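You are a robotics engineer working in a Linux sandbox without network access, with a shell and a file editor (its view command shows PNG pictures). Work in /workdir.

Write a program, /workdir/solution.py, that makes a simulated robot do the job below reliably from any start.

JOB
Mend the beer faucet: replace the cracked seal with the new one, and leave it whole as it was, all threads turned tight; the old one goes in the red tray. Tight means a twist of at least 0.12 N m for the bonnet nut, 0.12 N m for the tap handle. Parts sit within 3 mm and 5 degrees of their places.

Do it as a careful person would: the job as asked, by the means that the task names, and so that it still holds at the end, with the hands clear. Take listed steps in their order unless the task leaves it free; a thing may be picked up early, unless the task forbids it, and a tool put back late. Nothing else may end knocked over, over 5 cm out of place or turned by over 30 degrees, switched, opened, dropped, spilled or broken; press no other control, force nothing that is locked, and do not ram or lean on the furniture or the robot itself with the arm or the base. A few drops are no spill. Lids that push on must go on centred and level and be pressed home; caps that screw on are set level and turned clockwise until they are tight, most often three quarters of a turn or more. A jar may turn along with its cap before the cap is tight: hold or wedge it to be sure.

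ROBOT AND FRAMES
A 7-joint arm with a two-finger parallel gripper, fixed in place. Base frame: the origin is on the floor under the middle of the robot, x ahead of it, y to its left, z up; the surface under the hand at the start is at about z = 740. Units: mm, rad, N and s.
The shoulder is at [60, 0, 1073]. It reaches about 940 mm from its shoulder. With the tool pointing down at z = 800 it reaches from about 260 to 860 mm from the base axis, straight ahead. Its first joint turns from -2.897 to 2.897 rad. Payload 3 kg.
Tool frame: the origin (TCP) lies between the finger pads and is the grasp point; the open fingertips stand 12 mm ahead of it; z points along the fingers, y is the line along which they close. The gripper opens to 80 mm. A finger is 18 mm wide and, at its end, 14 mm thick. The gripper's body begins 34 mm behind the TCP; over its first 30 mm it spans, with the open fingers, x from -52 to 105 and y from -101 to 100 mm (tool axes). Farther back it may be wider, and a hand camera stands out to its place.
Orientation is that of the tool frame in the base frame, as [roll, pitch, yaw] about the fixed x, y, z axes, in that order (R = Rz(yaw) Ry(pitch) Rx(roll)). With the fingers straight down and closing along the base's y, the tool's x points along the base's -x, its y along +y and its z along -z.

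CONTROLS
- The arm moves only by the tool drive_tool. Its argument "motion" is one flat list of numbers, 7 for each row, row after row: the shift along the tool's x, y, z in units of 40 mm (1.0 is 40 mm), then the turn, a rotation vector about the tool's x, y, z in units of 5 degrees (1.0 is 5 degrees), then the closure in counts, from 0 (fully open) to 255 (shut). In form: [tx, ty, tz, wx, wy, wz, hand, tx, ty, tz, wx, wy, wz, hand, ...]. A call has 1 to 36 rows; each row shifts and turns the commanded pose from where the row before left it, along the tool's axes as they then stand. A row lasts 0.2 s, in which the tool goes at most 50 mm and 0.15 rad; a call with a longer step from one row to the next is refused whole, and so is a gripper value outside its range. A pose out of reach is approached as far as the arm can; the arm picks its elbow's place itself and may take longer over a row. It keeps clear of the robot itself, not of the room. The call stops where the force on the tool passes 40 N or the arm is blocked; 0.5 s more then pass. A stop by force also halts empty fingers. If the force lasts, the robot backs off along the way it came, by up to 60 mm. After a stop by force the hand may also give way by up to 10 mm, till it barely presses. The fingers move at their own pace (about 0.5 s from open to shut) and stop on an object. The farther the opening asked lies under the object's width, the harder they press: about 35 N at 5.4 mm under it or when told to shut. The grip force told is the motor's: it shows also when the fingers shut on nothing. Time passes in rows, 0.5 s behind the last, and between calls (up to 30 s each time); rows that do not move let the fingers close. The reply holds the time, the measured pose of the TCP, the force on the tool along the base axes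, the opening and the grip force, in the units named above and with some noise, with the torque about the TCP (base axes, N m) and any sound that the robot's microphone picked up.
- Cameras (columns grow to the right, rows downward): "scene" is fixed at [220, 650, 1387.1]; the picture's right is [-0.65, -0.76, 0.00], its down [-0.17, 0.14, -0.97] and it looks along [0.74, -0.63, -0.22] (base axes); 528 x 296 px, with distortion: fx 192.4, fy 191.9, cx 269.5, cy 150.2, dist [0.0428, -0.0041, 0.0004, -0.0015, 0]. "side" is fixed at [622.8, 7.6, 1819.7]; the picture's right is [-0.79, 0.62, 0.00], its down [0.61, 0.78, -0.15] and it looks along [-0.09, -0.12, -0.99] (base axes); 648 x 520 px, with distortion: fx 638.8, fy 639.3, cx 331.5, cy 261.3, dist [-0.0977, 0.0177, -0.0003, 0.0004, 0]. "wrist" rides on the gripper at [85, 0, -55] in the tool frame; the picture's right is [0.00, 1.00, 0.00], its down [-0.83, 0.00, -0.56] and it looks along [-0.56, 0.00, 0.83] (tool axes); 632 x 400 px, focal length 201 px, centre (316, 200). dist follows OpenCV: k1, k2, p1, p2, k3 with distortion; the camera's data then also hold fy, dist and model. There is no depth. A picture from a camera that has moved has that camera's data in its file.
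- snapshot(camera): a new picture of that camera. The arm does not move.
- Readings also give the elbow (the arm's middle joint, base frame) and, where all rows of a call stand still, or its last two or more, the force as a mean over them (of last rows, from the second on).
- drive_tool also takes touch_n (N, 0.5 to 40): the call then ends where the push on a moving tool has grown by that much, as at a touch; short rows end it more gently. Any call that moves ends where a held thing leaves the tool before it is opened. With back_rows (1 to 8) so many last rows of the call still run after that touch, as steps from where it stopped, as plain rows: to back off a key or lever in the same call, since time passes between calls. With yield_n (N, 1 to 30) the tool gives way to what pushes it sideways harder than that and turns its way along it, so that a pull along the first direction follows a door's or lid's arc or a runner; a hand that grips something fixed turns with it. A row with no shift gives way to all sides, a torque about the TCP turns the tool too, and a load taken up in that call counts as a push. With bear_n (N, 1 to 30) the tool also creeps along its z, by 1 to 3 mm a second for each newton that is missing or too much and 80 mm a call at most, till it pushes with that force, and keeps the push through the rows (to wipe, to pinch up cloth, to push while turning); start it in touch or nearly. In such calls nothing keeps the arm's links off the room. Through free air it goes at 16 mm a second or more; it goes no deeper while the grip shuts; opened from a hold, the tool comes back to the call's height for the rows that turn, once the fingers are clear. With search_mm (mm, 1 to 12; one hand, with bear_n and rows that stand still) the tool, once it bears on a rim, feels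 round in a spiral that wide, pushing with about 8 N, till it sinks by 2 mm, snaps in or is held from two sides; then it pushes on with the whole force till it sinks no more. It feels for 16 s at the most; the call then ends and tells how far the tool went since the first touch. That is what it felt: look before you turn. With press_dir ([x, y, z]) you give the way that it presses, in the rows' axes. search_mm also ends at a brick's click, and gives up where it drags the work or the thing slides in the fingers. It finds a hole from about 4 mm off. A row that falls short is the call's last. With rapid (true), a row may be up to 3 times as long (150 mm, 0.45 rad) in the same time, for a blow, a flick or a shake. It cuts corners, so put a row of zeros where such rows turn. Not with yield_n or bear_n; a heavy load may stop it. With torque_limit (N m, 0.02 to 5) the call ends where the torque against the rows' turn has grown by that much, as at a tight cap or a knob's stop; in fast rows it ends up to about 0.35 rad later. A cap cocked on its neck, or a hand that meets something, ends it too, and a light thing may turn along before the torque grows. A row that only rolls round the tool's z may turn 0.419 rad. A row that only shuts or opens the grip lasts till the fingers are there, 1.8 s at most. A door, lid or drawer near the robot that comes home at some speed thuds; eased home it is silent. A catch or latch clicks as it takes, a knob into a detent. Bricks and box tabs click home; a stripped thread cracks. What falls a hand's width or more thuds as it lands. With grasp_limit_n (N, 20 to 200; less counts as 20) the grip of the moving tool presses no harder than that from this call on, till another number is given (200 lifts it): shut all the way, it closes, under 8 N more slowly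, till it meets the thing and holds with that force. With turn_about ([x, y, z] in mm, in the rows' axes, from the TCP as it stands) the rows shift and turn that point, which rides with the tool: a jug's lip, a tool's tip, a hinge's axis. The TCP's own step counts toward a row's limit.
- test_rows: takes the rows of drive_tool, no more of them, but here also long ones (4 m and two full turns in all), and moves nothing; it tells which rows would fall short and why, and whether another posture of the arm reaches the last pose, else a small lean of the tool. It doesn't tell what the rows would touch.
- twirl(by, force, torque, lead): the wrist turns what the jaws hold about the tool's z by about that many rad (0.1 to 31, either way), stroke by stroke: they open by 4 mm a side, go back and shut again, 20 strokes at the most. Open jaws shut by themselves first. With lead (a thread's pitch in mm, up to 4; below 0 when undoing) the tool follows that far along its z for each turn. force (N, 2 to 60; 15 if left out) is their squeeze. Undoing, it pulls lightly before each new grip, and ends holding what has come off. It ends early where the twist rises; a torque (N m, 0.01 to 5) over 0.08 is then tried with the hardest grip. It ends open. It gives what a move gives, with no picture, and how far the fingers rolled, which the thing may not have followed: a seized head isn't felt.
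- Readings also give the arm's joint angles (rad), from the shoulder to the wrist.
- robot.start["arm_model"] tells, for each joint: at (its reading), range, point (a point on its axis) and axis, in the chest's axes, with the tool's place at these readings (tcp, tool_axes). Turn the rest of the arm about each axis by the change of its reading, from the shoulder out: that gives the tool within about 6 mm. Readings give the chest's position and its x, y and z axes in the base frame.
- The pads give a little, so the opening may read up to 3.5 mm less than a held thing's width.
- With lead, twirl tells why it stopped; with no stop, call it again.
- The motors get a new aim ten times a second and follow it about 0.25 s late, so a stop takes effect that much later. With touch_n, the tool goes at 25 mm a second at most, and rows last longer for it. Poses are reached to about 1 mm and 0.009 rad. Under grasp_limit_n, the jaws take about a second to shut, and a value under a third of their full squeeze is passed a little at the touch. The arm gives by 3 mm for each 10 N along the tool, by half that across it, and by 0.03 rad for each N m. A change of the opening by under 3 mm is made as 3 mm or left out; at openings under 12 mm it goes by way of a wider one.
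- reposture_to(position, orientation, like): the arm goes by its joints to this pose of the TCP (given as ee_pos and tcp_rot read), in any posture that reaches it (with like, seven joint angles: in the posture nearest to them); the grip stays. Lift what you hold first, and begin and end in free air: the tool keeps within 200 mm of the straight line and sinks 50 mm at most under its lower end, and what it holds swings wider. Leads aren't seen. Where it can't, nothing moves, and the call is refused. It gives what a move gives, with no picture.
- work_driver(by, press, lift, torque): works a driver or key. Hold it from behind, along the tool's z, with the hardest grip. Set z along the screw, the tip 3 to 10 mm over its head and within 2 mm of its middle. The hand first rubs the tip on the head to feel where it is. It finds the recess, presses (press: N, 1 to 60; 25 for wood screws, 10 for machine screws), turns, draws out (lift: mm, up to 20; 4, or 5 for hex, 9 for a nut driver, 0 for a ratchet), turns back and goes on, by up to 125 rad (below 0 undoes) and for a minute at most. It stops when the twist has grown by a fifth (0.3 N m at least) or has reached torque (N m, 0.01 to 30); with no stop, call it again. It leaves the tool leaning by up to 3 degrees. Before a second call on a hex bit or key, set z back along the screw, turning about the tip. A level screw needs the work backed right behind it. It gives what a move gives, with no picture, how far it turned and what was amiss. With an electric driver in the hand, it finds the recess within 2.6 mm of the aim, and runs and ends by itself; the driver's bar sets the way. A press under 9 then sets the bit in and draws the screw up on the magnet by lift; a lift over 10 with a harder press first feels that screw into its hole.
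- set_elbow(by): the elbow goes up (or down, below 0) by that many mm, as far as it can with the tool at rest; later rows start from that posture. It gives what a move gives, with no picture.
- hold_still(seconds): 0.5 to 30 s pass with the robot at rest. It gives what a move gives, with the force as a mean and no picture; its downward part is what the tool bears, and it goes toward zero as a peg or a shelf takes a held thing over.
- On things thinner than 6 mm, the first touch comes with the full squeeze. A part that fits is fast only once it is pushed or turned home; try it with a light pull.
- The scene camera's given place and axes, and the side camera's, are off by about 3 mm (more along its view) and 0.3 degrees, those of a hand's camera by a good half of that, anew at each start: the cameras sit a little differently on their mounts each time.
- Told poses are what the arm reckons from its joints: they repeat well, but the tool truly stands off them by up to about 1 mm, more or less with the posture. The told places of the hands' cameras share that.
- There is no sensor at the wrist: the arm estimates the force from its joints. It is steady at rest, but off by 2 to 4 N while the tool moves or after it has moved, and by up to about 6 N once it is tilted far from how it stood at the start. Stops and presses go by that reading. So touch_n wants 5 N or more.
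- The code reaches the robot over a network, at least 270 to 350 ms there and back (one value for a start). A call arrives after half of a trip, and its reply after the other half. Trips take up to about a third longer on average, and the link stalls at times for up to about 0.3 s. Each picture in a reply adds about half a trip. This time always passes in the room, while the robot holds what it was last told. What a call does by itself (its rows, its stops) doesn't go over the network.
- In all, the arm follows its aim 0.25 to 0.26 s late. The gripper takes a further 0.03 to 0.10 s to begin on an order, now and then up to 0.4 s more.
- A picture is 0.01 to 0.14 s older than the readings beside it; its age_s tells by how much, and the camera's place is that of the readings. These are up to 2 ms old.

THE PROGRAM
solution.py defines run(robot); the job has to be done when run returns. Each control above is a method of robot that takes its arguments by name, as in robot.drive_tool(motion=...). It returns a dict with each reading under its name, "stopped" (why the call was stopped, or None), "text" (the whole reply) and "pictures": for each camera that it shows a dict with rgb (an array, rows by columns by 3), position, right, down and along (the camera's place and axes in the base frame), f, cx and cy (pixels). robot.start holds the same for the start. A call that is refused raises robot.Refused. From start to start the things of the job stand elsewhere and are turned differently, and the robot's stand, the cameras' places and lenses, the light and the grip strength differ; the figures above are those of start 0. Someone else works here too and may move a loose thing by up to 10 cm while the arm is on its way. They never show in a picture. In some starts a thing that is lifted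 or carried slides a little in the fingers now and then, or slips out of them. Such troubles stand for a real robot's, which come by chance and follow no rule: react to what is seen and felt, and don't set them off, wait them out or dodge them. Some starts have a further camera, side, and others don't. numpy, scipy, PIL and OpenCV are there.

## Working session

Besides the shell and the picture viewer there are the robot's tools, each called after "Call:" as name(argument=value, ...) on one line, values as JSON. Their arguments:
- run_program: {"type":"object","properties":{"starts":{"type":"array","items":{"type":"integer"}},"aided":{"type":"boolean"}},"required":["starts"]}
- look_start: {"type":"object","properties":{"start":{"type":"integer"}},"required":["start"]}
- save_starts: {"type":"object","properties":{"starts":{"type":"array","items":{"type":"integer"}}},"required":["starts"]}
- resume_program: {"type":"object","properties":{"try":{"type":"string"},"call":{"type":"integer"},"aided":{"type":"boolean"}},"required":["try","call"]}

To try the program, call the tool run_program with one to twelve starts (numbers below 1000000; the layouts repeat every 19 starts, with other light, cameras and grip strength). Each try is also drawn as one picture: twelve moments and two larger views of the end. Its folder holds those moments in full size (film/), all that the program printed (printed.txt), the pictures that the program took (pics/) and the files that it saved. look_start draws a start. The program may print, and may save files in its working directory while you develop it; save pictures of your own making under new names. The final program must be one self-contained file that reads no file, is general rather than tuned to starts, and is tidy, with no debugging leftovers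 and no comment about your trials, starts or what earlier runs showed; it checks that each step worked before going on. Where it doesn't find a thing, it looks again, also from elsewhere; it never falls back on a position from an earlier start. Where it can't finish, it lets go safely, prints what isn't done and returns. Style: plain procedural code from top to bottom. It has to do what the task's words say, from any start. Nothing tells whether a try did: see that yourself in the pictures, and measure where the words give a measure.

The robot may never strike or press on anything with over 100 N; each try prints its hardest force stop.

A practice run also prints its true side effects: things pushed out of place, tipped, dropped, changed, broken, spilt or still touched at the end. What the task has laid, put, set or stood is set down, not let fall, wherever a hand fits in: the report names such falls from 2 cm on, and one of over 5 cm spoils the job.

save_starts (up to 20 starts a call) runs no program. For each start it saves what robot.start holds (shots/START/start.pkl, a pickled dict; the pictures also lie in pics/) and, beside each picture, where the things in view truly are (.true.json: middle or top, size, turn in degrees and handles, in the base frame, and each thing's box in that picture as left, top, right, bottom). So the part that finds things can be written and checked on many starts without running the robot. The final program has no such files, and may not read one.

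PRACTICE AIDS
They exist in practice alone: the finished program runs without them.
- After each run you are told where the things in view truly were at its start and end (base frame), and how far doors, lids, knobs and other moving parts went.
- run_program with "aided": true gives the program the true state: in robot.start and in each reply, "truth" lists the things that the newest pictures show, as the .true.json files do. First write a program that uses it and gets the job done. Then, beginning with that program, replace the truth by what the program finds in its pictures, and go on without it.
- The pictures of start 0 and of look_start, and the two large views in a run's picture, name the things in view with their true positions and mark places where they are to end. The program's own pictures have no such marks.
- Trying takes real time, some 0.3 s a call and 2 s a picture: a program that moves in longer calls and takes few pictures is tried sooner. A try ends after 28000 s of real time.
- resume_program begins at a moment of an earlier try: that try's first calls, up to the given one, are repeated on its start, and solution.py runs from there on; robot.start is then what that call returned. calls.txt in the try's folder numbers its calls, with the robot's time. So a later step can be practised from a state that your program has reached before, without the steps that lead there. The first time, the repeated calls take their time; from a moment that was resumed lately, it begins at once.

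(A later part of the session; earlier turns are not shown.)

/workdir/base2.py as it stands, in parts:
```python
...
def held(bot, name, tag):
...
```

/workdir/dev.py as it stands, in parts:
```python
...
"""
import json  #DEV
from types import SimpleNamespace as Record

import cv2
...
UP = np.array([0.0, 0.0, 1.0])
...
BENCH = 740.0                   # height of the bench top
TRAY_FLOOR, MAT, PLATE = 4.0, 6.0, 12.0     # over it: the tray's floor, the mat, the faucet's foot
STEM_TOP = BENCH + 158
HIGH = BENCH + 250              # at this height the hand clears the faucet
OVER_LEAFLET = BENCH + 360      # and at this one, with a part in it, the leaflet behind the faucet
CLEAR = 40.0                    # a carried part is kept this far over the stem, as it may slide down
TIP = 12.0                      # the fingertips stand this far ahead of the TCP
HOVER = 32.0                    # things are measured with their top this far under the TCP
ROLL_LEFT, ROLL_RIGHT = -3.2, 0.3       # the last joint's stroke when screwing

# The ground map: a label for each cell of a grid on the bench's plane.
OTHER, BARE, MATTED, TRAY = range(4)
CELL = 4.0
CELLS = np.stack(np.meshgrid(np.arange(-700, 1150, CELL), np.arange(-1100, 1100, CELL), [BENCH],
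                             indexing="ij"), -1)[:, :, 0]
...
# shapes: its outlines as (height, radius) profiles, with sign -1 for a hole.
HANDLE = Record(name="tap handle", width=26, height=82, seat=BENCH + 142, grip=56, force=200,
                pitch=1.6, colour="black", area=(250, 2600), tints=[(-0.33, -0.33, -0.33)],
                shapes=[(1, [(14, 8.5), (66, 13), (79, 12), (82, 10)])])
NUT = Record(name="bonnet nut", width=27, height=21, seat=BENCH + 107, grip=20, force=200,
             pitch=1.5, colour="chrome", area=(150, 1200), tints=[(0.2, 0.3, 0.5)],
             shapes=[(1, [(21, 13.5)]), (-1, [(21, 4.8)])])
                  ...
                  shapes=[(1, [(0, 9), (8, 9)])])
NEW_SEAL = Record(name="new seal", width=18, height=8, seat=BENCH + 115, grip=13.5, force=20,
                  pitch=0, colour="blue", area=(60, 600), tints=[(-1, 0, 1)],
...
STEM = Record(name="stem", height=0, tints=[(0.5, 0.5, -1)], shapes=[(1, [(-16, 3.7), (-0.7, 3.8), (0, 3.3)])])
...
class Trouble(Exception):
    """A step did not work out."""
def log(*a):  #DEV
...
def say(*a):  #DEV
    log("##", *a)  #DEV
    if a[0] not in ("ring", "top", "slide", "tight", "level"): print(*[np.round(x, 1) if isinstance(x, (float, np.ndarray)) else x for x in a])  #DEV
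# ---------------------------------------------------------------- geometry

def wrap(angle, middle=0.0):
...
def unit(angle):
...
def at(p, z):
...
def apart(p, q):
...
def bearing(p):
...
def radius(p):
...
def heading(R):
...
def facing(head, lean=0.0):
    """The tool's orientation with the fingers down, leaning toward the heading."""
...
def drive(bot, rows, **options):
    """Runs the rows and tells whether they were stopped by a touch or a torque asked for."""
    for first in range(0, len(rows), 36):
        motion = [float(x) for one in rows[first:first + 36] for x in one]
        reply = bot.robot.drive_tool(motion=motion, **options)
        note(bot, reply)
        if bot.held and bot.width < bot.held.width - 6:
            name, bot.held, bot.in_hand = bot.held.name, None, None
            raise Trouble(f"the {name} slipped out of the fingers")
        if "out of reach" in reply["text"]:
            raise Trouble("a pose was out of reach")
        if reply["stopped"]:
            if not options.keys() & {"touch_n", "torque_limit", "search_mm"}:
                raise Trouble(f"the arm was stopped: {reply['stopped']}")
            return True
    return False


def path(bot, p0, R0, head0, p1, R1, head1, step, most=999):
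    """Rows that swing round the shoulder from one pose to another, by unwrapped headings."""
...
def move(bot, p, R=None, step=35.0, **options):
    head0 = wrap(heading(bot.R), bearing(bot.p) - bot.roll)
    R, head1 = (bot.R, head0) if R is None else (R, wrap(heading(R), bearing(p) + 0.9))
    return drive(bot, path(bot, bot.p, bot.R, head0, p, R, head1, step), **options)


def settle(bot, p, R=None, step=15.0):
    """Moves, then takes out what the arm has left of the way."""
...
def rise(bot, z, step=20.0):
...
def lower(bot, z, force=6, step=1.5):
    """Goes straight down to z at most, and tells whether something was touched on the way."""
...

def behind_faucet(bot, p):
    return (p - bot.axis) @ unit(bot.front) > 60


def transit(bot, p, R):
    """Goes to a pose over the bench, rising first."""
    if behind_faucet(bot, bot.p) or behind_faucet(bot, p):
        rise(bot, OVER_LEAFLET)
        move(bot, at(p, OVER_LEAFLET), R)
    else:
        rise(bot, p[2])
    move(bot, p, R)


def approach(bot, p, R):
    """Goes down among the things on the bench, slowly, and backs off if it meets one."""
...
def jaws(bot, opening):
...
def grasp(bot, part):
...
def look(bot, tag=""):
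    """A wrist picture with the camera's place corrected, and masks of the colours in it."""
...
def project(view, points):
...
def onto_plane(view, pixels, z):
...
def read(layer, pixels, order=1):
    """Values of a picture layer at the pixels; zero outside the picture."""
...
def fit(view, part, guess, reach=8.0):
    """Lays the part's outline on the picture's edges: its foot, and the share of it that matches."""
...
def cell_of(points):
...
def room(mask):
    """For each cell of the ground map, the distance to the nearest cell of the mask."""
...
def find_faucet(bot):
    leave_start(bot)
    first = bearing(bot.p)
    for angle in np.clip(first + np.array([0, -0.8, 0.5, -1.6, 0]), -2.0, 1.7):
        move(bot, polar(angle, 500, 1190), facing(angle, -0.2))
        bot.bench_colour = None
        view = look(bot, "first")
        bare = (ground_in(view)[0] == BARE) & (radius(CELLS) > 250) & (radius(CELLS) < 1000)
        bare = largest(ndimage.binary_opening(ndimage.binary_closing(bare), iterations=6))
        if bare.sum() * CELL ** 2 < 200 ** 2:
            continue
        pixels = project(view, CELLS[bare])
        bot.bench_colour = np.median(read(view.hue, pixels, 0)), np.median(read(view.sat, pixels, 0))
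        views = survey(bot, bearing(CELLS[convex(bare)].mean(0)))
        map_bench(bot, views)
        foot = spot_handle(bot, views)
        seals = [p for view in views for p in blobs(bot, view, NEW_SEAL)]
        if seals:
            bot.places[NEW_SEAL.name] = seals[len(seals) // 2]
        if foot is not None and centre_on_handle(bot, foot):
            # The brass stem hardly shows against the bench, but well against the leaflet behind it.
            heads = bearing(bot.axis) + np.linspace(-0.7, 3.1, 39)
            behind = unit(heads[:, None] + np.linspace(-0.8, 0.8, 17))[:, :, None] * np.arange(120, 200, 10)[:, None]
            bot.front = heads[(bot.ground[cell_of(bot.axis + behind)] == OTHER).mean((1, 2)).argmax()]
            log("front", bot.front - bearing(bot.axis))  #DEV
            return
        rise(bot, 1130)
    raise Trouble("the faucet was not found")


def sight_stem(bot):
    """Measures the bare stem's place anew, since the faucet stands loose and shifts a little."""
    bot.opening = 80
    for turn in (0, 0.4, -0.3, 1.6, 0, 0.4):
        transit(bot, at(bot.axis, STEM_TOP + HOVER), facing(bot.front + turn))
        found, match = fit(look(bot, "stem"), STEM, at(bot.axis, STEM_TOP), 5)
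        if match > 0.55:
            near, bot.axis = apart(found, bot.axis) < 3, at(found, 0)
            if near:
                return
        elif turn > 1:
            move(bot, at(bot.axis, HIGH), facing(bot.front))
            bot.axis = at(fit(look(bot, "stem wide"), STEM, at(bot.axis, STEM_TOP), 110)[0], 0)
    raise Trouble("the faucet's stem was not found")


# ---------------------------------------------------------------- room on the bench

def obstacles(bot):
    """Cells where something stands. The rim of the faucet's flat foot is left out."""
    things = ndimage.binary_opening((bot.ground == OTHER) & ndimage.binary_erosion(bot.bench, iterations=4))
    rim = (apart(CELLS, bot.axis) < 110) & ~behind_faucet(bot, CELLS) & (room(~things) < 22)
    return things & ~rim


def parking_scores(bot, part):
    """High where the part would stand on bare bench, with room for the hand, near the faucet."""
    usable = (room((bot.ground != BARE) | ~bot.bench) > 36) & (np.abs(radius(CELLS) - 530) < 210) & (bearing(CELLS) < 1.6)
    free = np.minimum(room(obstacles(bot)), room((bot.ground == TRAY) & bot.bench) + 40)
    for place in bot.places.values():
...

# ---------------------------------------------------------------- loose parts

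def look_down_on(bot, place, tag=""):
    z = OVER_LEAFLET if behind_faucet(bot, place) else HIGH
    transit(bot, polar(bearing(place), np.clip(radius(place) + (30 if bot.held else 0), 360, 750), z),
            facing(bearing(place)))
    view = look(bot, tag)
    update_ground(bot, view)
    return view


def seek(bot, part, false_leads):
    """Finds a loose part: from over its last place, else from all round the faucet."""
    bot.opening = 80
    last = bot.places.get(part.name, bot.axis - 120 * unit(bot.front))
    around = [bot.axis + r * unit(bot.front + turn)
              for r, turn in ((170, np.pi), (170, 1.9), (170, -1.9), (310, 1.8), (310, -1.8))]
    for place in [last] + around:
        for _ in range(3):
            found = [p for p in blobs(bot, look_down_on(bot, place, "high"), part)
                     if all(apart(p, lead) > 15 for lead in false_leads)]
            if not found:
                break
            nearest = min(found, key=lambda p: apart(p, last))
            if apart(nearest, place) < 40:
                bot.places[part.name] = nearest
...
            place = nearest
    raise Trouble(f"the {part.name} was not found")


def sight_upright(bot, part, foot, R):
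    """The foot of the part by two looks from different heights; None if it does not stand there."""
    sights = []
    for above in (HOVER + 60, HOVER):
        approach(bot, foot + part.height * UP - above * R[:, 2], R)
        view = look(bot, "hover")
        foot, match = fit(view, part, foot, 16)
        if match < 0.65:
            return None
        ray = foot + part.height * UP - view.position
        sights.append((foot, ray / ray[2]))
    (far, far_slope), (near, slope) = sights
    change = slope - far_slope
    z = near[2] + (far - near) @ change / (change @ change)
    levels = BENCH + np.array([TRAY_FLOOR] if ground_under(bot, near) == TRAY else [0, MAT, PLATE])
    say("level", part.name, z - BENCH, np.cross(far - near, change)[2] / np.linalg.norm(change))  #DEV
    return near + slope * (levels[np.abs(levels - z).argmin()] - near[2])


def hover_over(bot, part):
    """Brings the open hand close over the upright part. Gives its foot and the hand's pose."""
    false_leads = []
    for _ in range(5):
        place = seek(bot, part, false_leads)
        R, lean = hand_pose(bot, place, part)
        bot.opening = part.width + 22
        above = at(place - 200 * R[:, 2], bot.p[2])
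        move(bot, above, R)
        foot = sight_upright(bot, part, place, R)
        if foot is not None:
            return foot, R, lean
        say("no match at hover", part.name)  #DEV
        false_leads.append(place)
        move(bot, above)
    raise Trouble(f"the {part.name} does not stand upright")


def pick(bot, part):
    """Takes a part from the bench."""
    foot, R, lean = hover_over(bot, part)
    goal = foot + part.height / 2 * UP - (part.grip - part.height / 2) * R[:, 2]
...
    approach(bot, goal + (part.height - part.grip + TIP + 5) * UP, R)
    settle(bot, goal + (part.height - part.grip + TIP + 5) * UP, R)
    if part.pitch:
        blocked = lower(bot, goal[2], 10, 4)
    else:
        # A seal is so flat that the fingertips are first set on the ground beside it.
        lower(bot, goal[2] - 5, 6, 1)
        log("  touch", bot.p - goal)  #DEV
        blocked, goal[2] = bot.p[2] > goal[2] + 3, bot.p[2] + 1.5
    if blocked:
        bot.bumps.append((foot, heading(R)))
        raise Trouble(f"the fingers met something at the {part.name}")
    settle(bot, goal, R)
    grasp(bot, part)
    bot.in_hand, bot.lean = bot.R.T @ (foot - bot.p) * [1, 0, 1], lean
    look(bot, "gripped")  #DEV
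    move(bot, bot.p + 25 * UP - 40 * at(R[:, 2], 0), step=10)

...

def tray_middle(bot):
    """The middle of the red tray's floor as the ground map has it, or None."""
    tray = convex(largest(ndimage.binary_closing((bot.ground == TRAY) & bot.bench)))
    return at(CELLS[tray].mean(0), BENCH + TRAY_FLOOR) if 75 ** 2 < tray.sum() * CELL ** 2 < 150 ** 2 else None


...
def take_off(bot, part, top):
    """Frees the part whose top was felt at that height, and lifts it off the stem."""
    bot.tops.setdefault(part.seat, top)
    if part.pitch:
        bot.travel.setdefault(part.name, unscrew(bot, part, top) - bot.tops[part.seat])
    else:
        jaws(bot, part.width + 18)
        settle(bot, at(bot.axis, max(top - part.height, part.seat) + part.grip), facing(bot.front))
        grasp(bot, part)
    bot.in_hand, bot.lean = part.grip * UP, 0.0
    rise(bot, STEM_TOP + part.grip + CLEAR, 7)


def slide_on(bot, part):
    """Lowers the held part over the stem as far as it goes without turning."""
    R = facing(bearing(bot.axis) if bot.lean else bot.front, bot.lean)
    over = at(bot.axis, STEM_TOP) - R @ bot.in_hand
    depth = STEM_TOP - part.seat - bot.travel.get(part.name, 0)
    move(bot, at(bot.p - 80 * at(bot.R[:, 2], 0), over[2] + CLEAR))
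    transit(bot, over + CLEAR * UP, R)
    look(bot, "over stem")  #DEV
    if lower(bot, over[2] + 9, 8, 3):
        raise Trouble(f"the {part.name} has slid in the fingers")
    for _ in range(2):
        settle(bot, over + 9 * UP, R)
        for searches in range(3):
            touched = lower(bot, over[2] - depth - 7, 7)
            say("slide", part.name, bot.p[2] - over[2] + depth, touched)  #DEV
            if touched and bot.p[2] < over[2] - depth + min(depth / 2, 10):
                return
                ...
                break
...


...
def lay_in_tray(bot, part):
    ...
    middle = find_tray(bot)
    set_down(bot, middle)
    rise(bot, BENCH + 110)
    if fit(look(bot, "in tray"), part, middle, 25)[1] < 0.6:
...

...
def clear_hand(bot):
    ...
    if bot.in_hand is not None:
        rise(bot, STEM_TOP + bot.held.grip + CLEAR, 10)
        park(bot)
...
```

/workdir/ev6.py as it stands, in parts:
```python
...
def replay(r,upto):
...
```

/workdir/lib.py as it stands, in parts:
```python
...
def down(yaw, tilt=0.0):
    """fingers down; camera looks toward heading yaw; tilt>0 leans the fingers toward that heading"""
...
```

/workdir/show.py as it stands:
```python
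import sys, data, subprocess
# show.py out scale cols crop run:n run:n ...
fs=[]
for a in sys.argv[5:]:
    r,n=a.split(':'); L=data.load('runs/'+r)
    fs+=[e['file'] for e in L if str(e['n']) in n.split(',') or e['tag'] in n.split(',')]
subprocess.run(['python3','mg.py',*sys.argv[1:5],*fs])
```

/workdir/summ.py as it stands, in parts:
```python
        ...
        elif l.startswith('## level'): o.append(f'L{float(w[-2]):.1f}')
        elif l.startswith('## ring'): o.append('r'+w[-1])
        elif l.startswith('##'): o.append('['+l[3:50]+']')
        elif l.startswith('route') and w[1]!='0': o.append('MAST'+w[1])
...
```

```bash
cd /workdir; python3 show.py v/a.png 4 6 276,190,356,290 026_start241:12,13,14,15,20,21,24,25,30,53 026_start245:16 026_start228:12;  grep -E "fit stem" runs/026_start241/trace.txt | sed -n '11,40p' | cut -c1-90; for r in runs/02[56]_*; do python3 - $r <<'E'
import sys,re
T=open(sys.argv[1]+'/trace.txt').read()
o=[(float(a),float(b)) for a,b in re.findall(r'fit stem .* off \[\s*(\S+)\s+(\S+?)\s*\]',T)]
print(sys.argv[1][-3:],round(max((a*a+b*b)**.5 for a,b in o),1),end='; ')
E
done
```

```text
  fit stem [598.76 259.24 898.  ] off [-5.69 -0.33] dz 0.23 match 0.88
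  fit stem [605.72 259.94 898.  ] off [6.96 0.7 ] dz 2.36 match 0.75
  fit stem [604.3  259.75 898.  ] off [-1.42 -0.2 ] dz 2.29 match 1.0
  fit stem [598.06 259.05 898.  ] off [-6.24 -0.7 ] dz -1.5 match 0.88
  fit stem [599.2  256.85 898.  ] off [ 1.14 -2.19] dz -1.25 match 0.83
  fit stem [598.35 258.8  898.  ] off [-0.85  1.95] dz -0.08 match 0.88
  fit stem [598.93 259.03 898.  ] off [0.57 0.23] dz -1.28 match 0.92
  fit stem [598.42 258.96 898.  ] off [-0.51 -0.07] dz -1.68 match 0.83
  fit stem [591.93 260.18 898.  ] off [-6.49  1.22] dz -0.36 match 0.88
  fit stem [590.76 257.25 898.  ] off [-1.17 -2.93] dz -2.38 match 0.83
  fit stem [599.34 260.46 898.  ] off [8.58 3.21] dz 2.82 match 0.96
  fit stem [598.44 261.46 898.  ] off [-0.9  1. ] dz 2.83 match 0.75
  fit stem [592.27 260.31 898.  ] off [-6.17 -1.15] dz -1.57 match 0.88
  fit stem [590.78 257.29 898.  ] off [-1.49 -3.01] dz -2.12 match 0.71
  fit stem [599.24 260.48 898.  ] off [8.46 3.19] dz 2.81 match 0.96
  fit stem [598.31 261.25 898.  ] off [-0.93  0.77] dz 2.8 match 0.75
  fit stem [600.05 260.35 898.  ] off [ 1.74 -0.9 ] dz 0.46 match 0.7
  fit stem [599.65 260.42 898.  ] off [-0.4   0.07] dz 2.06 match 0.58
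  fit stem [592.26 260.28 898.  ] off [-7.39 -0.14] dz -1.24 match 0.92
  fit stem [590.84 257.46 898.  ] off [-1.42 -2.83] dz -2.06 match 0.65
  fit stem [599.08 260.65 898.  ] off [8.24 3.19] dz 3.04 match 0.88
  fit stem [598.44 261.11 898.  ] off [-0.64  0.46] dz 2.87 match 0.75
  fit stem [592.38 260.44 898.  ] off [-6.06 -0.67] dz -1.56 match 0.83
  fit stem [591.81 257.84 898.  ] off [-0.58 -2.6 ] dz -2.23 match 0.71
228 0.8; 229 0.9; 231 0.4; 232 0.9; 233 0.7; 234 1.3; 235 0.9; 236 0.8; 237 0.9; 238 4.9; 239 1.7; 240 2.1; 228 2.1; 229 0.5; 231 0.5; 234 1.6; 237 1.0; 238 6.3; 241 9.3; 242 0.5; 243 0.9; 244 0.7; 245 0.4; 246 1.9; 
```

View /workdir/v/a.png

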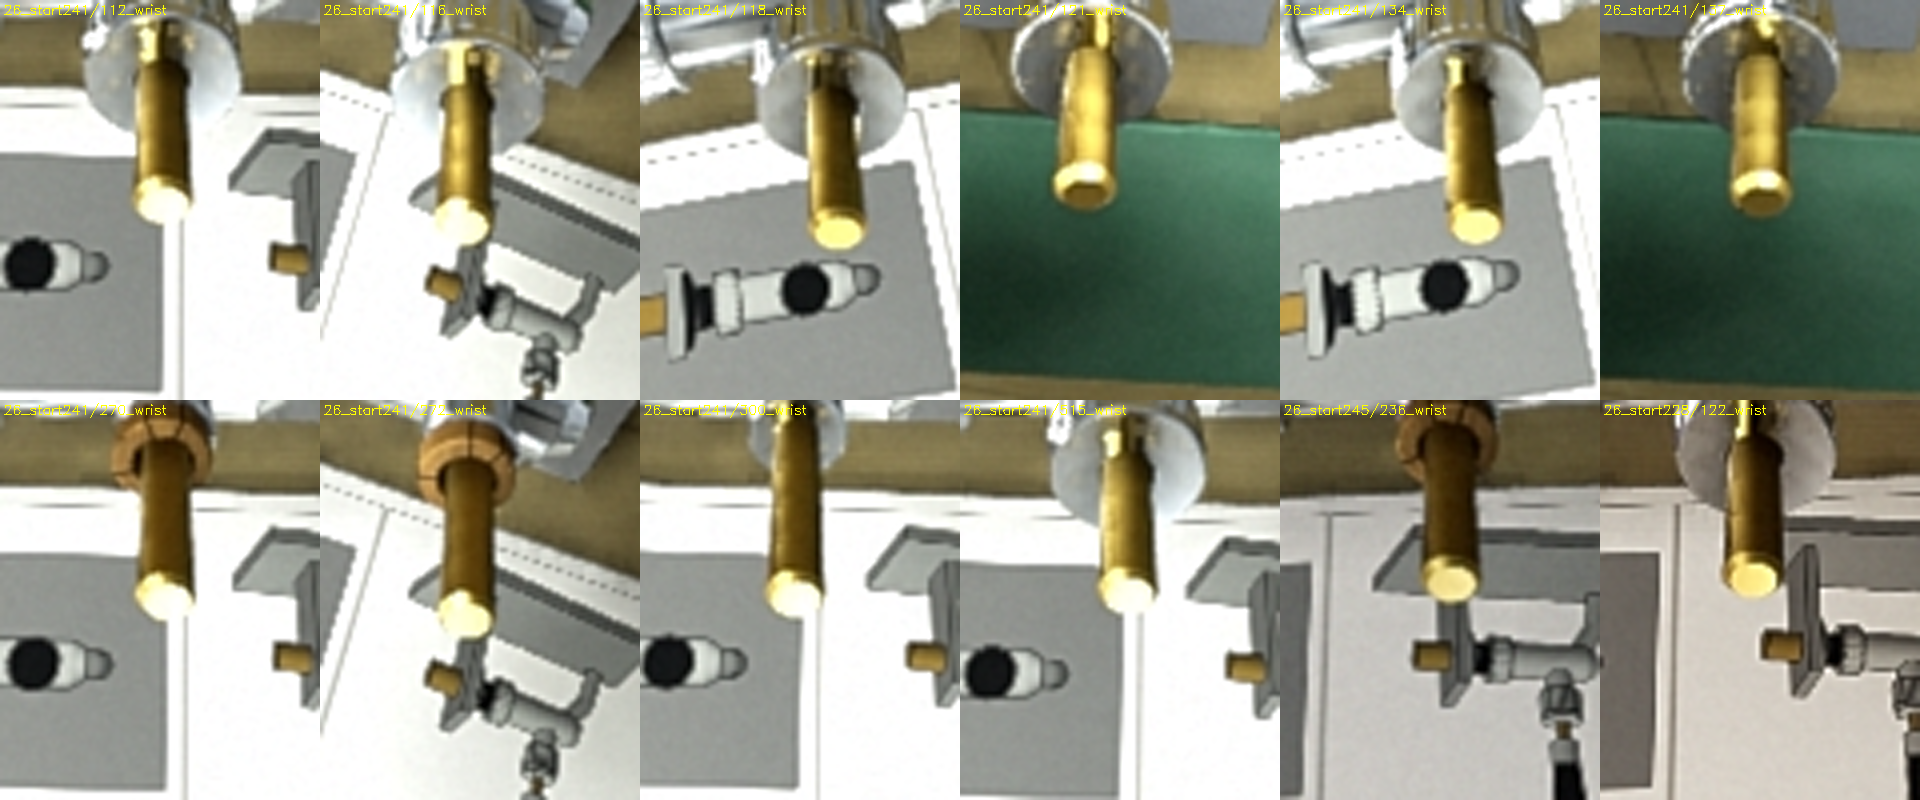

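```bash
cd /workdir; cp dev.py dev_v2.py; python3 - <<'E'
s=open('dev.py').read()
def rep(a,b,n=1):
    global s
    assert s.count(a)==n,(s.count(a),a)
    s=s.replace(a,b)
def cut(a,b,new):
    global s
    i=s.index(a); j=s.index(b,i); s=s[:i]+new+s[j:]
rep('''CLEAR = 40.0                    # a carried part is kept this far over the stem, as it may slide down
''','')
rep('''            name, bot.held, bot.in_hand = bot.held.name, None, None
''','''            name, bot.held, bot.in_hand = bot.held.name, None, None
            bot.places[name] = at(bot.p, BENCH)
''')
rep('''    return drive(bot, path(bot, bot.p, bot.R, head0, p, R, head1, step), **options)
''','''    step = min(step, 16) if bot.held else step
    return drive(bot, path(bot, bot.p, bot.R, head0, p, R, head1, step), **options)
''')
rep('''def behind_faucet(''','''def carry_height(part):
    """At this height of the TCP the held part clears the stem, even if it slides down a little."""
    return STEM_TOP + part.grip + 12 + 0.3 * part.height


def behind_faucet(''')
rep('''def transit(bot, p, R):''','''def transit(bot, p, R):''')
cut('def sight_stem','# ------','''def sight_stem(bot):
    """Measures the bare stem's place anew, since the faucet stands loose and shifts a little.

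    Its top may glare, so only its sides are trusted, and three lines of sight are crossed."""
    bot.opening = 80
    for lost in (False, False, True, False):
        if lost:
            transit(bot, at(bot.axis, HIGH), facing(bot.front))
            bot.axis = at(fit(look(bot, "stem wide"), STEM, at(bot.axis, STEM_TOP), 110)[0], 0)
        normals, offsets = [], []
        for turn in (-0.5, 0.55, 0):
            transit(bot, at(bot.axis, STEM_TOP + TIP + 6), facing(bot.front + turn))
            view = look(bot, "stem")
            found, match = fit(view, STEM, at(bot.axis, STEM_TOP), 8)
            across = np.cross(UP, found - view.position)[:2] / apart(found, view.position)
            if match > 0.5:
                normals.append(across)
                offsets.append(across @ found[:2])
        if len(normals) > 1:
            axis = at(np.linalg.lstsq(normals, offsets, rcond=None)[0], 0)
            say("axis", axis - bot.axis, len(normals), np.abs(normals @ axis[:2] - offsets).max())  #DEV
            if np.abs(normals @ axis[:2] - offsets).max() < 0.6:
                shift, bot.axis = apart(axis, bot.axis), axis
                if shift < (5 if len(normals) == 3 else 1.5):
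                    return
    raise Trouble("the faucet's stem was not found")


''')
cut('def obstacles','# ---------------------------------------------------------------- loose','''def things_on_bench(bot):
    things = np.isin(bot.ground, (OTHER, TRAY)) & ndimage.binary_erosion(bot.bench, iterations=4)
    return ndimage.binary_opening(things)


def tall_things(bot):
    """Cells where the upright gripper's body could meet something: not under small or flat things."""
    things = things_on_bench(bot) & (bot.ground != TRAY)
    labels, _ = ndimage.label(things)
    tall = things & (np.bincount(labels.ravel())[labels] * CELL ** 2 > 2000)
    rim = (apart(CELLS, bot.axis) < 110) & ~behind_faucet(bot, CELLS) & (room(~tall) < 22)
    return tall & ~rim | (apart(CELLS, bot.places.get(HANDLE.name, bot.axis)) < 17)


def gaps(things, place, headings, span):
    """For each heading, the distance from the things to the gripper, which spans so far in its x."""
    offsets = (things - place)[apart(things, place) < 260]
    x, y = -offsets @ unit(headings).T, offsets @ unit(headings + np.pi / 2).T
    return np.max([span[0] - x, x - span[1], np.abs(y) - 101], 0).min(0, initial=25)


def ground_under(bot, place, part):
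    """The ground map's label for what the part at this place lies on."""
    labels = bot.ground[cell_of(place + (part.width / 2 + 9) * unit(np.linspace(0, 2 * np.pi, 24)))]
    return (np.bincount(labels, minlength=4) * [0.3, 1, 1, 1]).argmax()


def on_ground(bot, place, part):
    return at(place, BENCH + LEVELS[ground_under(bot, place, part)])


def hand_pose(bot, place, part, headings=None):
    """The hand's orientation at a place on the bench that keeps it clearest of what is round it.

    Far places call for a lean, which is given too."""
    turns = TURNS if headings is None else wrap(headings - bearing(place), 0.9)
    outward = np.clip((radius(place) - 760) / 200, 0, 0.33)
    turns = turns[(outward <= 0.35 * np.maximum(np.cos(turns), 0)) | (np.cos(turns) == np.cos(turns).max())]
    headings = bearing(place) + turns
    gap = gaps(CELLS[tall_things(bot) & (apart(CELLS, place) > 24)], place, headings, UPRIGHT_SPAN)
    score = gap + 2 * np.minimum(gap, 0) - 2 * np.abs(turns) - 60 * (np.abs(turns - 1) > 2.4)
    for p, tried in bot.bumps:
        score -= 60 * (apart(p, place) < 15) * (np.abs(wrap(headings - tried)) < 0.45)
    if not part.pitch:
        # A seal is so flat that the fingertips must not land on the edge of the mat or the plate.
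        higher = ~np.isin(bot.ground, (BARE, ground_under(bot, place, part)))
        level = room(higher & ((bot.ground == MATTED) | (apart(CELLS, place) > 20)))
        tips = np.array([(x, y, 0) for x in (-9, 0, 9) for y in (-26, -19, -12, 12, 19, 26)])
        score += [4 * level[cell_of(place + tips @ facing(head).T)].min(initial=10) for head in headings]
    best = score.argmax()
    log("  heading", turns[best], gap[best], score[best])  #DEV
    lean = float(min(outward / max(np.cos(turns[best]), 0.01), 0.35))
    return facing(headings[best], lean), lean


def free_places(bot, part, things, span):
    """Flat places with room for the hand, as (place, heading), the safest for the part first."""
    flat = np.maximum(room(bot.ground != BARE), room(bot.ground != MATTED)) > 32
    usable = flat & bot.bench & (np.abs(radius(CELLS) - 530) < 210) & (bearing(CELLS) < 1.6)
    spacing = np.minimum(room((bot.ground == TRAY) & bot.bench) + 80, 160)
    for name, place in bot.places.items():
        spacing = np.minimum(spacing, apart(CELLS, place) + (0 if HANDLE.name in (name, part.name) else 70))
    score = spacing + np.minimum(room(~bot.bench), 150) - 0.1 * apart(CELLS, bot.axis)
    score -= 80 * behind_faucet(bot, CELLS)
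    places, things = CELLS[usable][np.argsort(-score[usable])], CELLS[things & ~ndimage.binary_erosion(things)]
    for place in places[::3]:
        gap = gaps(things, place, bearing(place) + TURNS, span)
        if gap.max() > 12:
            yield on_ground(bot, place, part), bearing(place) + TURNS[np.argmax(gap - 2 * np.abs(TURNS - 1))]


''')
rep('''TRAY_FLOOR, MAT, PLATE = 4.0, 6.0, 12.0     # over it: the tray's floor, the mat, the faucet's foot
''','')
rep('''CELL = 4.0
''','''LEVELS = (12.0, 0.0, 6.0, 4.0)  # their heights over the bench; OTHER is the faucet's flat foot
CELL = 4.0
''')
rep('''ROLL_LEFT, ROLL_RIGHT = -3.2, 0.3       # the last joint's stroke when screwing
''','''ROLL_LEFT, ROLL_RIGHT = -3.2, 0.3       # the last joint's stroke when screwing
TURNS = np.linspace(-0.7, 3.1, 39)      # headings that suit the wrist, counted from straight outward
UPRIGHT_SPAN = (-52, 105)               # the gripper's extent along its x
SWUNG_SPAN = (-190, 140)                # and the ground it sweeps when it tips a part over
''')
rep('BENCH + TRAY_FLOOR)','BENCH + LEVELS[TRAY])')
rep("heads = bearing(bot.axis) + np.linspace(-0.7, 3.1, 39)","heads = bearing(bot.axis) + TURNS")
rep('''    z = OVER_LEAFLET if behind_faucet(bot, place) else HIGH
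''','''    z = OVER_LEAFLET if behind_faucet(bot, place) else carry_height(bot.held) if bot.held else HIGH
''')
rep("return at(nearest, BENCH + {BARE: 0, MATTED: MAT, TRAY: TRAY_FLOOR}[ground_under(bot, nearest)])","return on_ground(bot, nearest, part)")
cut('def sight_upright','def tray_middle','''def hover_over(bot, part):
    """Brings the open hand close over the upright part. Gives its foot and the last view."""
    false_leads = []
    for _ in range(5):
        foot = seek(bot, part, false_leads)
        R, bot.lean = hand_pose(bot, foot, part)
        bot.opening = part.width + 22
        above = at(foot - 200 * R[:, 2], bot.p[2])
        move(bot, above, R)
        for _ in range(3):
            approach(bot, foot + part.height * UP - HOVER * R[:, 2], R)
            view = look(bot, "hover")
            found, match = fit(view, part, foot, 14)
            if match < 0.65:
                break
            if apart(found, foot) < 4:
                return found, R, view
            foot = found
        say("no match at hover", part.name)  #DEV
        false_leads.append(foot)
        move(bot, above)
    raise Trouble(f"the {part.name} does not stand upright")


def pick(bot, part):
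    """Takes a part from the bench."""
    foot, R, view = hover_over(bot, part)
    to_grip = part.height / 2 * UP - (part.grip - part.height / 2) * R[:, 2]
    bot.opening = part.width + (22 if part.pitch else 6)
    bot.bumps.append((foot, heading(R)))
    approach(bot, foot + to_grip + (part.height - part.grip + TIP + 5) * UP, R)
    settle(bot, foot + to_grip + (part.height - part.grip + TIP + 5) * UP, R)
    if not part.pitch:
        # A seal is so flat that the fingertips are first set on the ground beside it.
        lower(bot, BENCH + to_grip[2] - 5, 6, 1)
        level = bot.p[2] + 1.5 - to_grip[2]
        say("level", part.name, level - foot[2], 0)  #DEV
        if abs(level - foot[2]) > 3:
            foot = onto_plane(view, project(view, foot + part.height * UP), level + part.height)
        foot = at(foot, level)
    elif lower(bot, foot[2] + to_grip[2], 10, 4):
        raise Trouble(f"the fingers met something at the {part.name}")
    settle(bot, foot + to_grip, R)
    grasp(bot, part)
    bot.bumps.pop()
    bot.in_hand = bot.R.T @ (foot - bot.p) * [1, 0, 1]
    look(bot, "gripped")  #DEV
    move(bot, bot.p + 25 * UP - 40 * at(R[:, 2], 0), step=10)


def set_down(bot, foot, head):
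    """Lowers the held part until it stands at the foot given, and lets go of it there."""
    part = bot.held
    R = facing(head, bot.lean)
    goal = foot - R @ bot.in_hand
    slack = 14 + part.height / 3
    move(bot, at(goal, bot.p[2]), R)
    approach(bot, goal + (slack + 4) * UP, R)
    touched = lower(bot, goal[2] - 8)
    log("  set", part.name, bot.p - goal, touched)  #DEV
    if not touched or bot.p[2] > goal[2] + slack:
        raise Trouble(f"the {part.name} found no footing")
    jaws(bot, part.width + 20)
    bot.places[part.name] = foot


def choose_place(bot, find_things, span):
    """A free place for the held part, checked from above, and a heading that has room there."""
    bot.places.pop(bot.held.name, None)
    seen = []
    for _ in range(5):
        options = list(islice(free_places(bot, bot.held, find_things(bot), span), 150))
        for place, head in options:
            if any(apart(place, looked_at) < 25 for looked_at in seen):
                log("  spot", place, head - bearing(place))  #DEV
                return place, head
        seen.append(options[0][0] if options else bot.axis + 170 * unit(bot.front + 2 + 0.6 * len(seen)))
        look_down_on(bot, seen[-1], "spot")
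    raise Trouble(f"there is no room for the {bot.held.name}")


def park(bot):
    """Stands the held part on a free stretch of the bench."""
    part = bot.held
    place, _ = choose_place(bot, tall_things, UPRIGHT_SPAN)
    set_down(bot, place, heading(hand_pose(bot, place, part)[0]))
    rise(bot, place[2] + part.height + HOVER, 15)
    look(bot, "set")  #DEV


def tip_over(bot, part, middle, way):
    """Turns a fallen part toward upright. middle: the ground under where it is to be gripped;
    way: the heading from its foot to its top, or None if it is upside down."""
    R, bot.lean = hand_pose(bot, middle, part, None if way is None else way + np.array([0, np.pi]))
    bot.opening = part.width + 24
    rise(bot, carry_height(NUT))
    move(bot, at(middle - 200 * R[:, 2], bot.p[2]), R)
    approach(bot, middle + 17 * UP, R)
    grasp(bot, part)
    bot.in_hand = bot.R.T @ (17 * -UP)
    forward = way is None or np.cos(way - heading(R)) > 0
    move(bot, bot.p + 25 * UP - 40 * at(R[:, 2], 0), step=10)
    place, head = choose_place(bot, things_on_bench, SWUNG_SPAN)
    set_down(bot, place, head)
    look(bot, "laid")  #DEV

    # The gripper's body lets the hand lean only so far either way while it is near the bench.
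    swing = np.pi / 2 if part is HANDLE else 1.2
    first, second = (-0.77, swing - 0.77) if forward else (0.43, 0.43 - swing)
    approach(bot, place + 20 * UP, facing(head, first))
    grasp(bot, part)
    look(bot, "leaned")  #DEV
    rise(bot, bot.p[2] + 0.8 * part.height)
    move(bot, bot.p, facing(head, second))
    look(bot, "swung")  #DEV
    lower(bot, place[2] + 12)
    jaws(bot, part.width + 24)
    move(bot, bot.p - 45 * bot.R[:, 2], step=10)
    look(bot, "tipped")  #DEV
    move(bot, at(bot.p, carry_height(NUT)))
    bot.way = head


''')
rep('''import json  #DEV
''','''import json  #DEV
from itertools import islice
''')
rep('rise(bot, STEM_TOP + part.grip + CLEAR, 7)','rise(bot, carry_height(part), 7)')
rep('rise(bot, STEM_TOP + bot.held.grip + CLEAR, 10)','rise(bot, carry_height(bot.held), 10)')
rep('''over[2] + CLEAR))
    transit(bot, over + CLEAR * UP, R)''','''carry_height(part)))
    transit(bot, at(over, carry_height(part)), R)''')
rep('''    set_down(bot, middle)
''','''    set_down(bot, middle, heading(hand_pose(bot, middle, part)[0]))
''')
rep('"tight", "level")','"tight", "level", "axis")')
open('dev.py','w').write(s)
s=open('summ.py').read()
s=s.replace("        elif l.startswith('## ring')","        elif l.startswith('## axis'):\n            x=[float(a) for a in re.findall(r'-?\\d+\\.?\\d*',l)]\n            if np.hypot(*x[:2])>1.5 or x[3]<3 or x[4]>0.4: o.append(f'A{np.hypot(*x[:2]):.1f}/{x[3]:.0f}/{x[4]:.1f}')\n        elif 'it sank and' in l: o.append('srch')\n        elif l.startswith('## ring')")
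s=s.replace("o.append('['+l[3:50]+']')","o.append('['+l[3:].replace('TROUBLE the ','').replace('stopped in row','')[:40]+']')")
open('summ.py','w').write(s)
E
cat > ev7.py <<'E'
from ev6 import *
import time
ims=[]
for r in sorted(glob.glob('runs/026_*'))+['runs/025_start%d'%k for k in (232,233,235,236,239,240)]:
    bot,L,V=replay(r,0); seal=[e['t']['new seal']['centre'] for e in L if 'new seal' in e['t']][0]
    bot.places={'new seal':at(seal,740)}; M=np.array([unit(bot.front),unit(bot.front+np.pi/2)])
    t0=time.time(); out=[]
    for part in (HANDLE,NUT):
        p,h=list(islice(free_places(bot,part,tall_things(bot),UPRIGHT_SPAN),150))[0]; bot.places[part.name]=p; out.append(p)
    t1=time.time()
    hp=bot.places.pop('bonnet nut'); bot.places.pop('new seal'); bot.ground[apart(CELLS,bot.places['tap handle'])<15]=OTHER
    o=list(islice(free_places(bot,NUT,things_on_bench(bot),SWUNG_SPAN),150))
    print(r[-3:],round(radius(bot.axis)),'seal',(M@(seal-bot.axis)).round(),[((M@(p-bot.axis)).round().tolist(),round(room(~bot.bench)[cell_of(p)]),p[2].item()) for p in out],'tip',len(o),o and ((M@(o[0][0]-bot.axis)).round(),round(radius(o[0][0])),round(o[0][1]-bearing(o[0][0]),1).item(),round(room(~bot.bench)[cell_of(o[0][0])])),round(t1-t0,1),round(time.time()-t1,1))
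E
python3 ev7.py | sed 's/array//g'
```

```text
228 603 seal [-83. 151.] [([-122.0, -12.0], 127, 740.0), ([-7.0, 197.0], 206, 746.0)] tip 137 (([-123.,  271.]), 717, 2.4, 130) 0.3 0.3
229 595 seal [-139.  -21.] [([-35.0, 160.0], 201, 746.0), ([-104.0, 30.0], 139, 740.0)] tip 41 (([-176., -356.]), 353, -0.6, 39) 0.3 0.3
231 622 seal [-95.  84.] [([3.0, 173.0], 223, 746.0), ([-120.0, -50.0], 122, 740.0)] tip 41 (([-199.,  -27.]), 452, 1.0, 43) 0.3 0.3
234 728 seal [-172.  114.] [([-118.0, -41.0], 122, 740.0), ([-84.0, 167.0], 150, 746.0)] tip 47 (([-188., -334.]), 485, 2.3, 57) 0.3 0.2
237 709 seal [-93. 139.] [([-116.0, -16.0], 124, 740.0), ([-102.0, 216.0], 147, 746.0)] tip 33 (([-167., -346.]), 492, 2.4, 54) 0.2 0.2
238 691 seal [-34. 219.] [([-106.0, 27.0], 133, 740.0), ([-126.0, -120.0], 116, 740.0)] tip 56 (([-187., -333.]), 387, 2.0, 59) 0.3 0.2
241 604 seal [-129.   84.] [([15.0, 172.0], 156, 746.0), ([-109.0, -3.0], 132, 740.0)] tip 150 (([-131.,  318.]), 698, 1.0, 88) 0.3 0.3
242 728 seal [-110.   64.] [([-115.0, -104.0], 119, 740.0), ([-103.0, 155.0], 150, 746.0)] tip 80 (([-175.,  175.]), 700, -0.3, 79) 0.3 0.3
243 612 seal [-190. -103.] [([-26.0, 169.0], 216, 746.0), ([-114.0, 27.0], 132, 740.0)] tip 150 (([-168.,   93.]), 553, 0.5, 76) 0.3 0.3
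244 682 seal [-71. 253.] [([-112.0, 19.0], 128, 740.0), ([-104.0, 195.0], 128, 746.0)] tip 59 (([-196., -326.]), 372, 2.0, 64) 0.3 0.3
245 683 seal [-176.  165.] [([-101.0, 18.0], 141, 740.0), ([-68.0, 184.0], 181, 746.0)] tip 65 (([-162., -355.]), 438, 2.3, 57) 0.3 0.3
246 572 seal [-102.  259.] [([-101.0, 18.0], 140, 740.0), ([-5.0, 180.0], 154, 746.0)] tip 86 (([-188.,  168.]), 592, 1.1, 52) 0.3 0.3
232 683 seal [-128.   42.] [([-36.0, 175.0], 195, 746.0), ([-124.0, -58.0], 122, 740.0)] tip 39 (([-205., -322.]), 428, 2.2, 54) 0.3 0.2
233 584 seal [-127.  222.] [([-104.0, 22.0], 140, 740.0), ([-38.0, 169.0], 190, 746.0)] tip 32 (([-189.,  331.]), 723, -0.5, 64) 0.3 0.3
235 706 seal [  8. 163.] [([-102.0, 40.0], 141, 740.0), ([-91.0, 173.0], 150, 746.0)] tip 56 (([-190., -331.]), 430, 2.2, 62) 0.3 0.3
236 515 seal [-114.   22.] [([-12.0, 168.0], 172, 746.0), ([-52.0, 326.0], 76, 740.0)] tip 150 (([-64., 326.]), 692, 2.0, 76) 0.3 0.3
239 542 seal [-96. -13.] [([-28.0, 166.0], 212, 746.0), ([-117.0, 55.0], 128, 740.0)] tip 150 (([-146.,  311.]), 687, 1.0, 92) 0.3 0.2
240 542 seal [-131.  -91.] [([-56.0, 154.0], 184, 746.0), ([-113.0, 15.0], 128, 740.0)] tip 150 (([-142.,  315.]), 692, 1.0, 88) 0.3 0.2
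```

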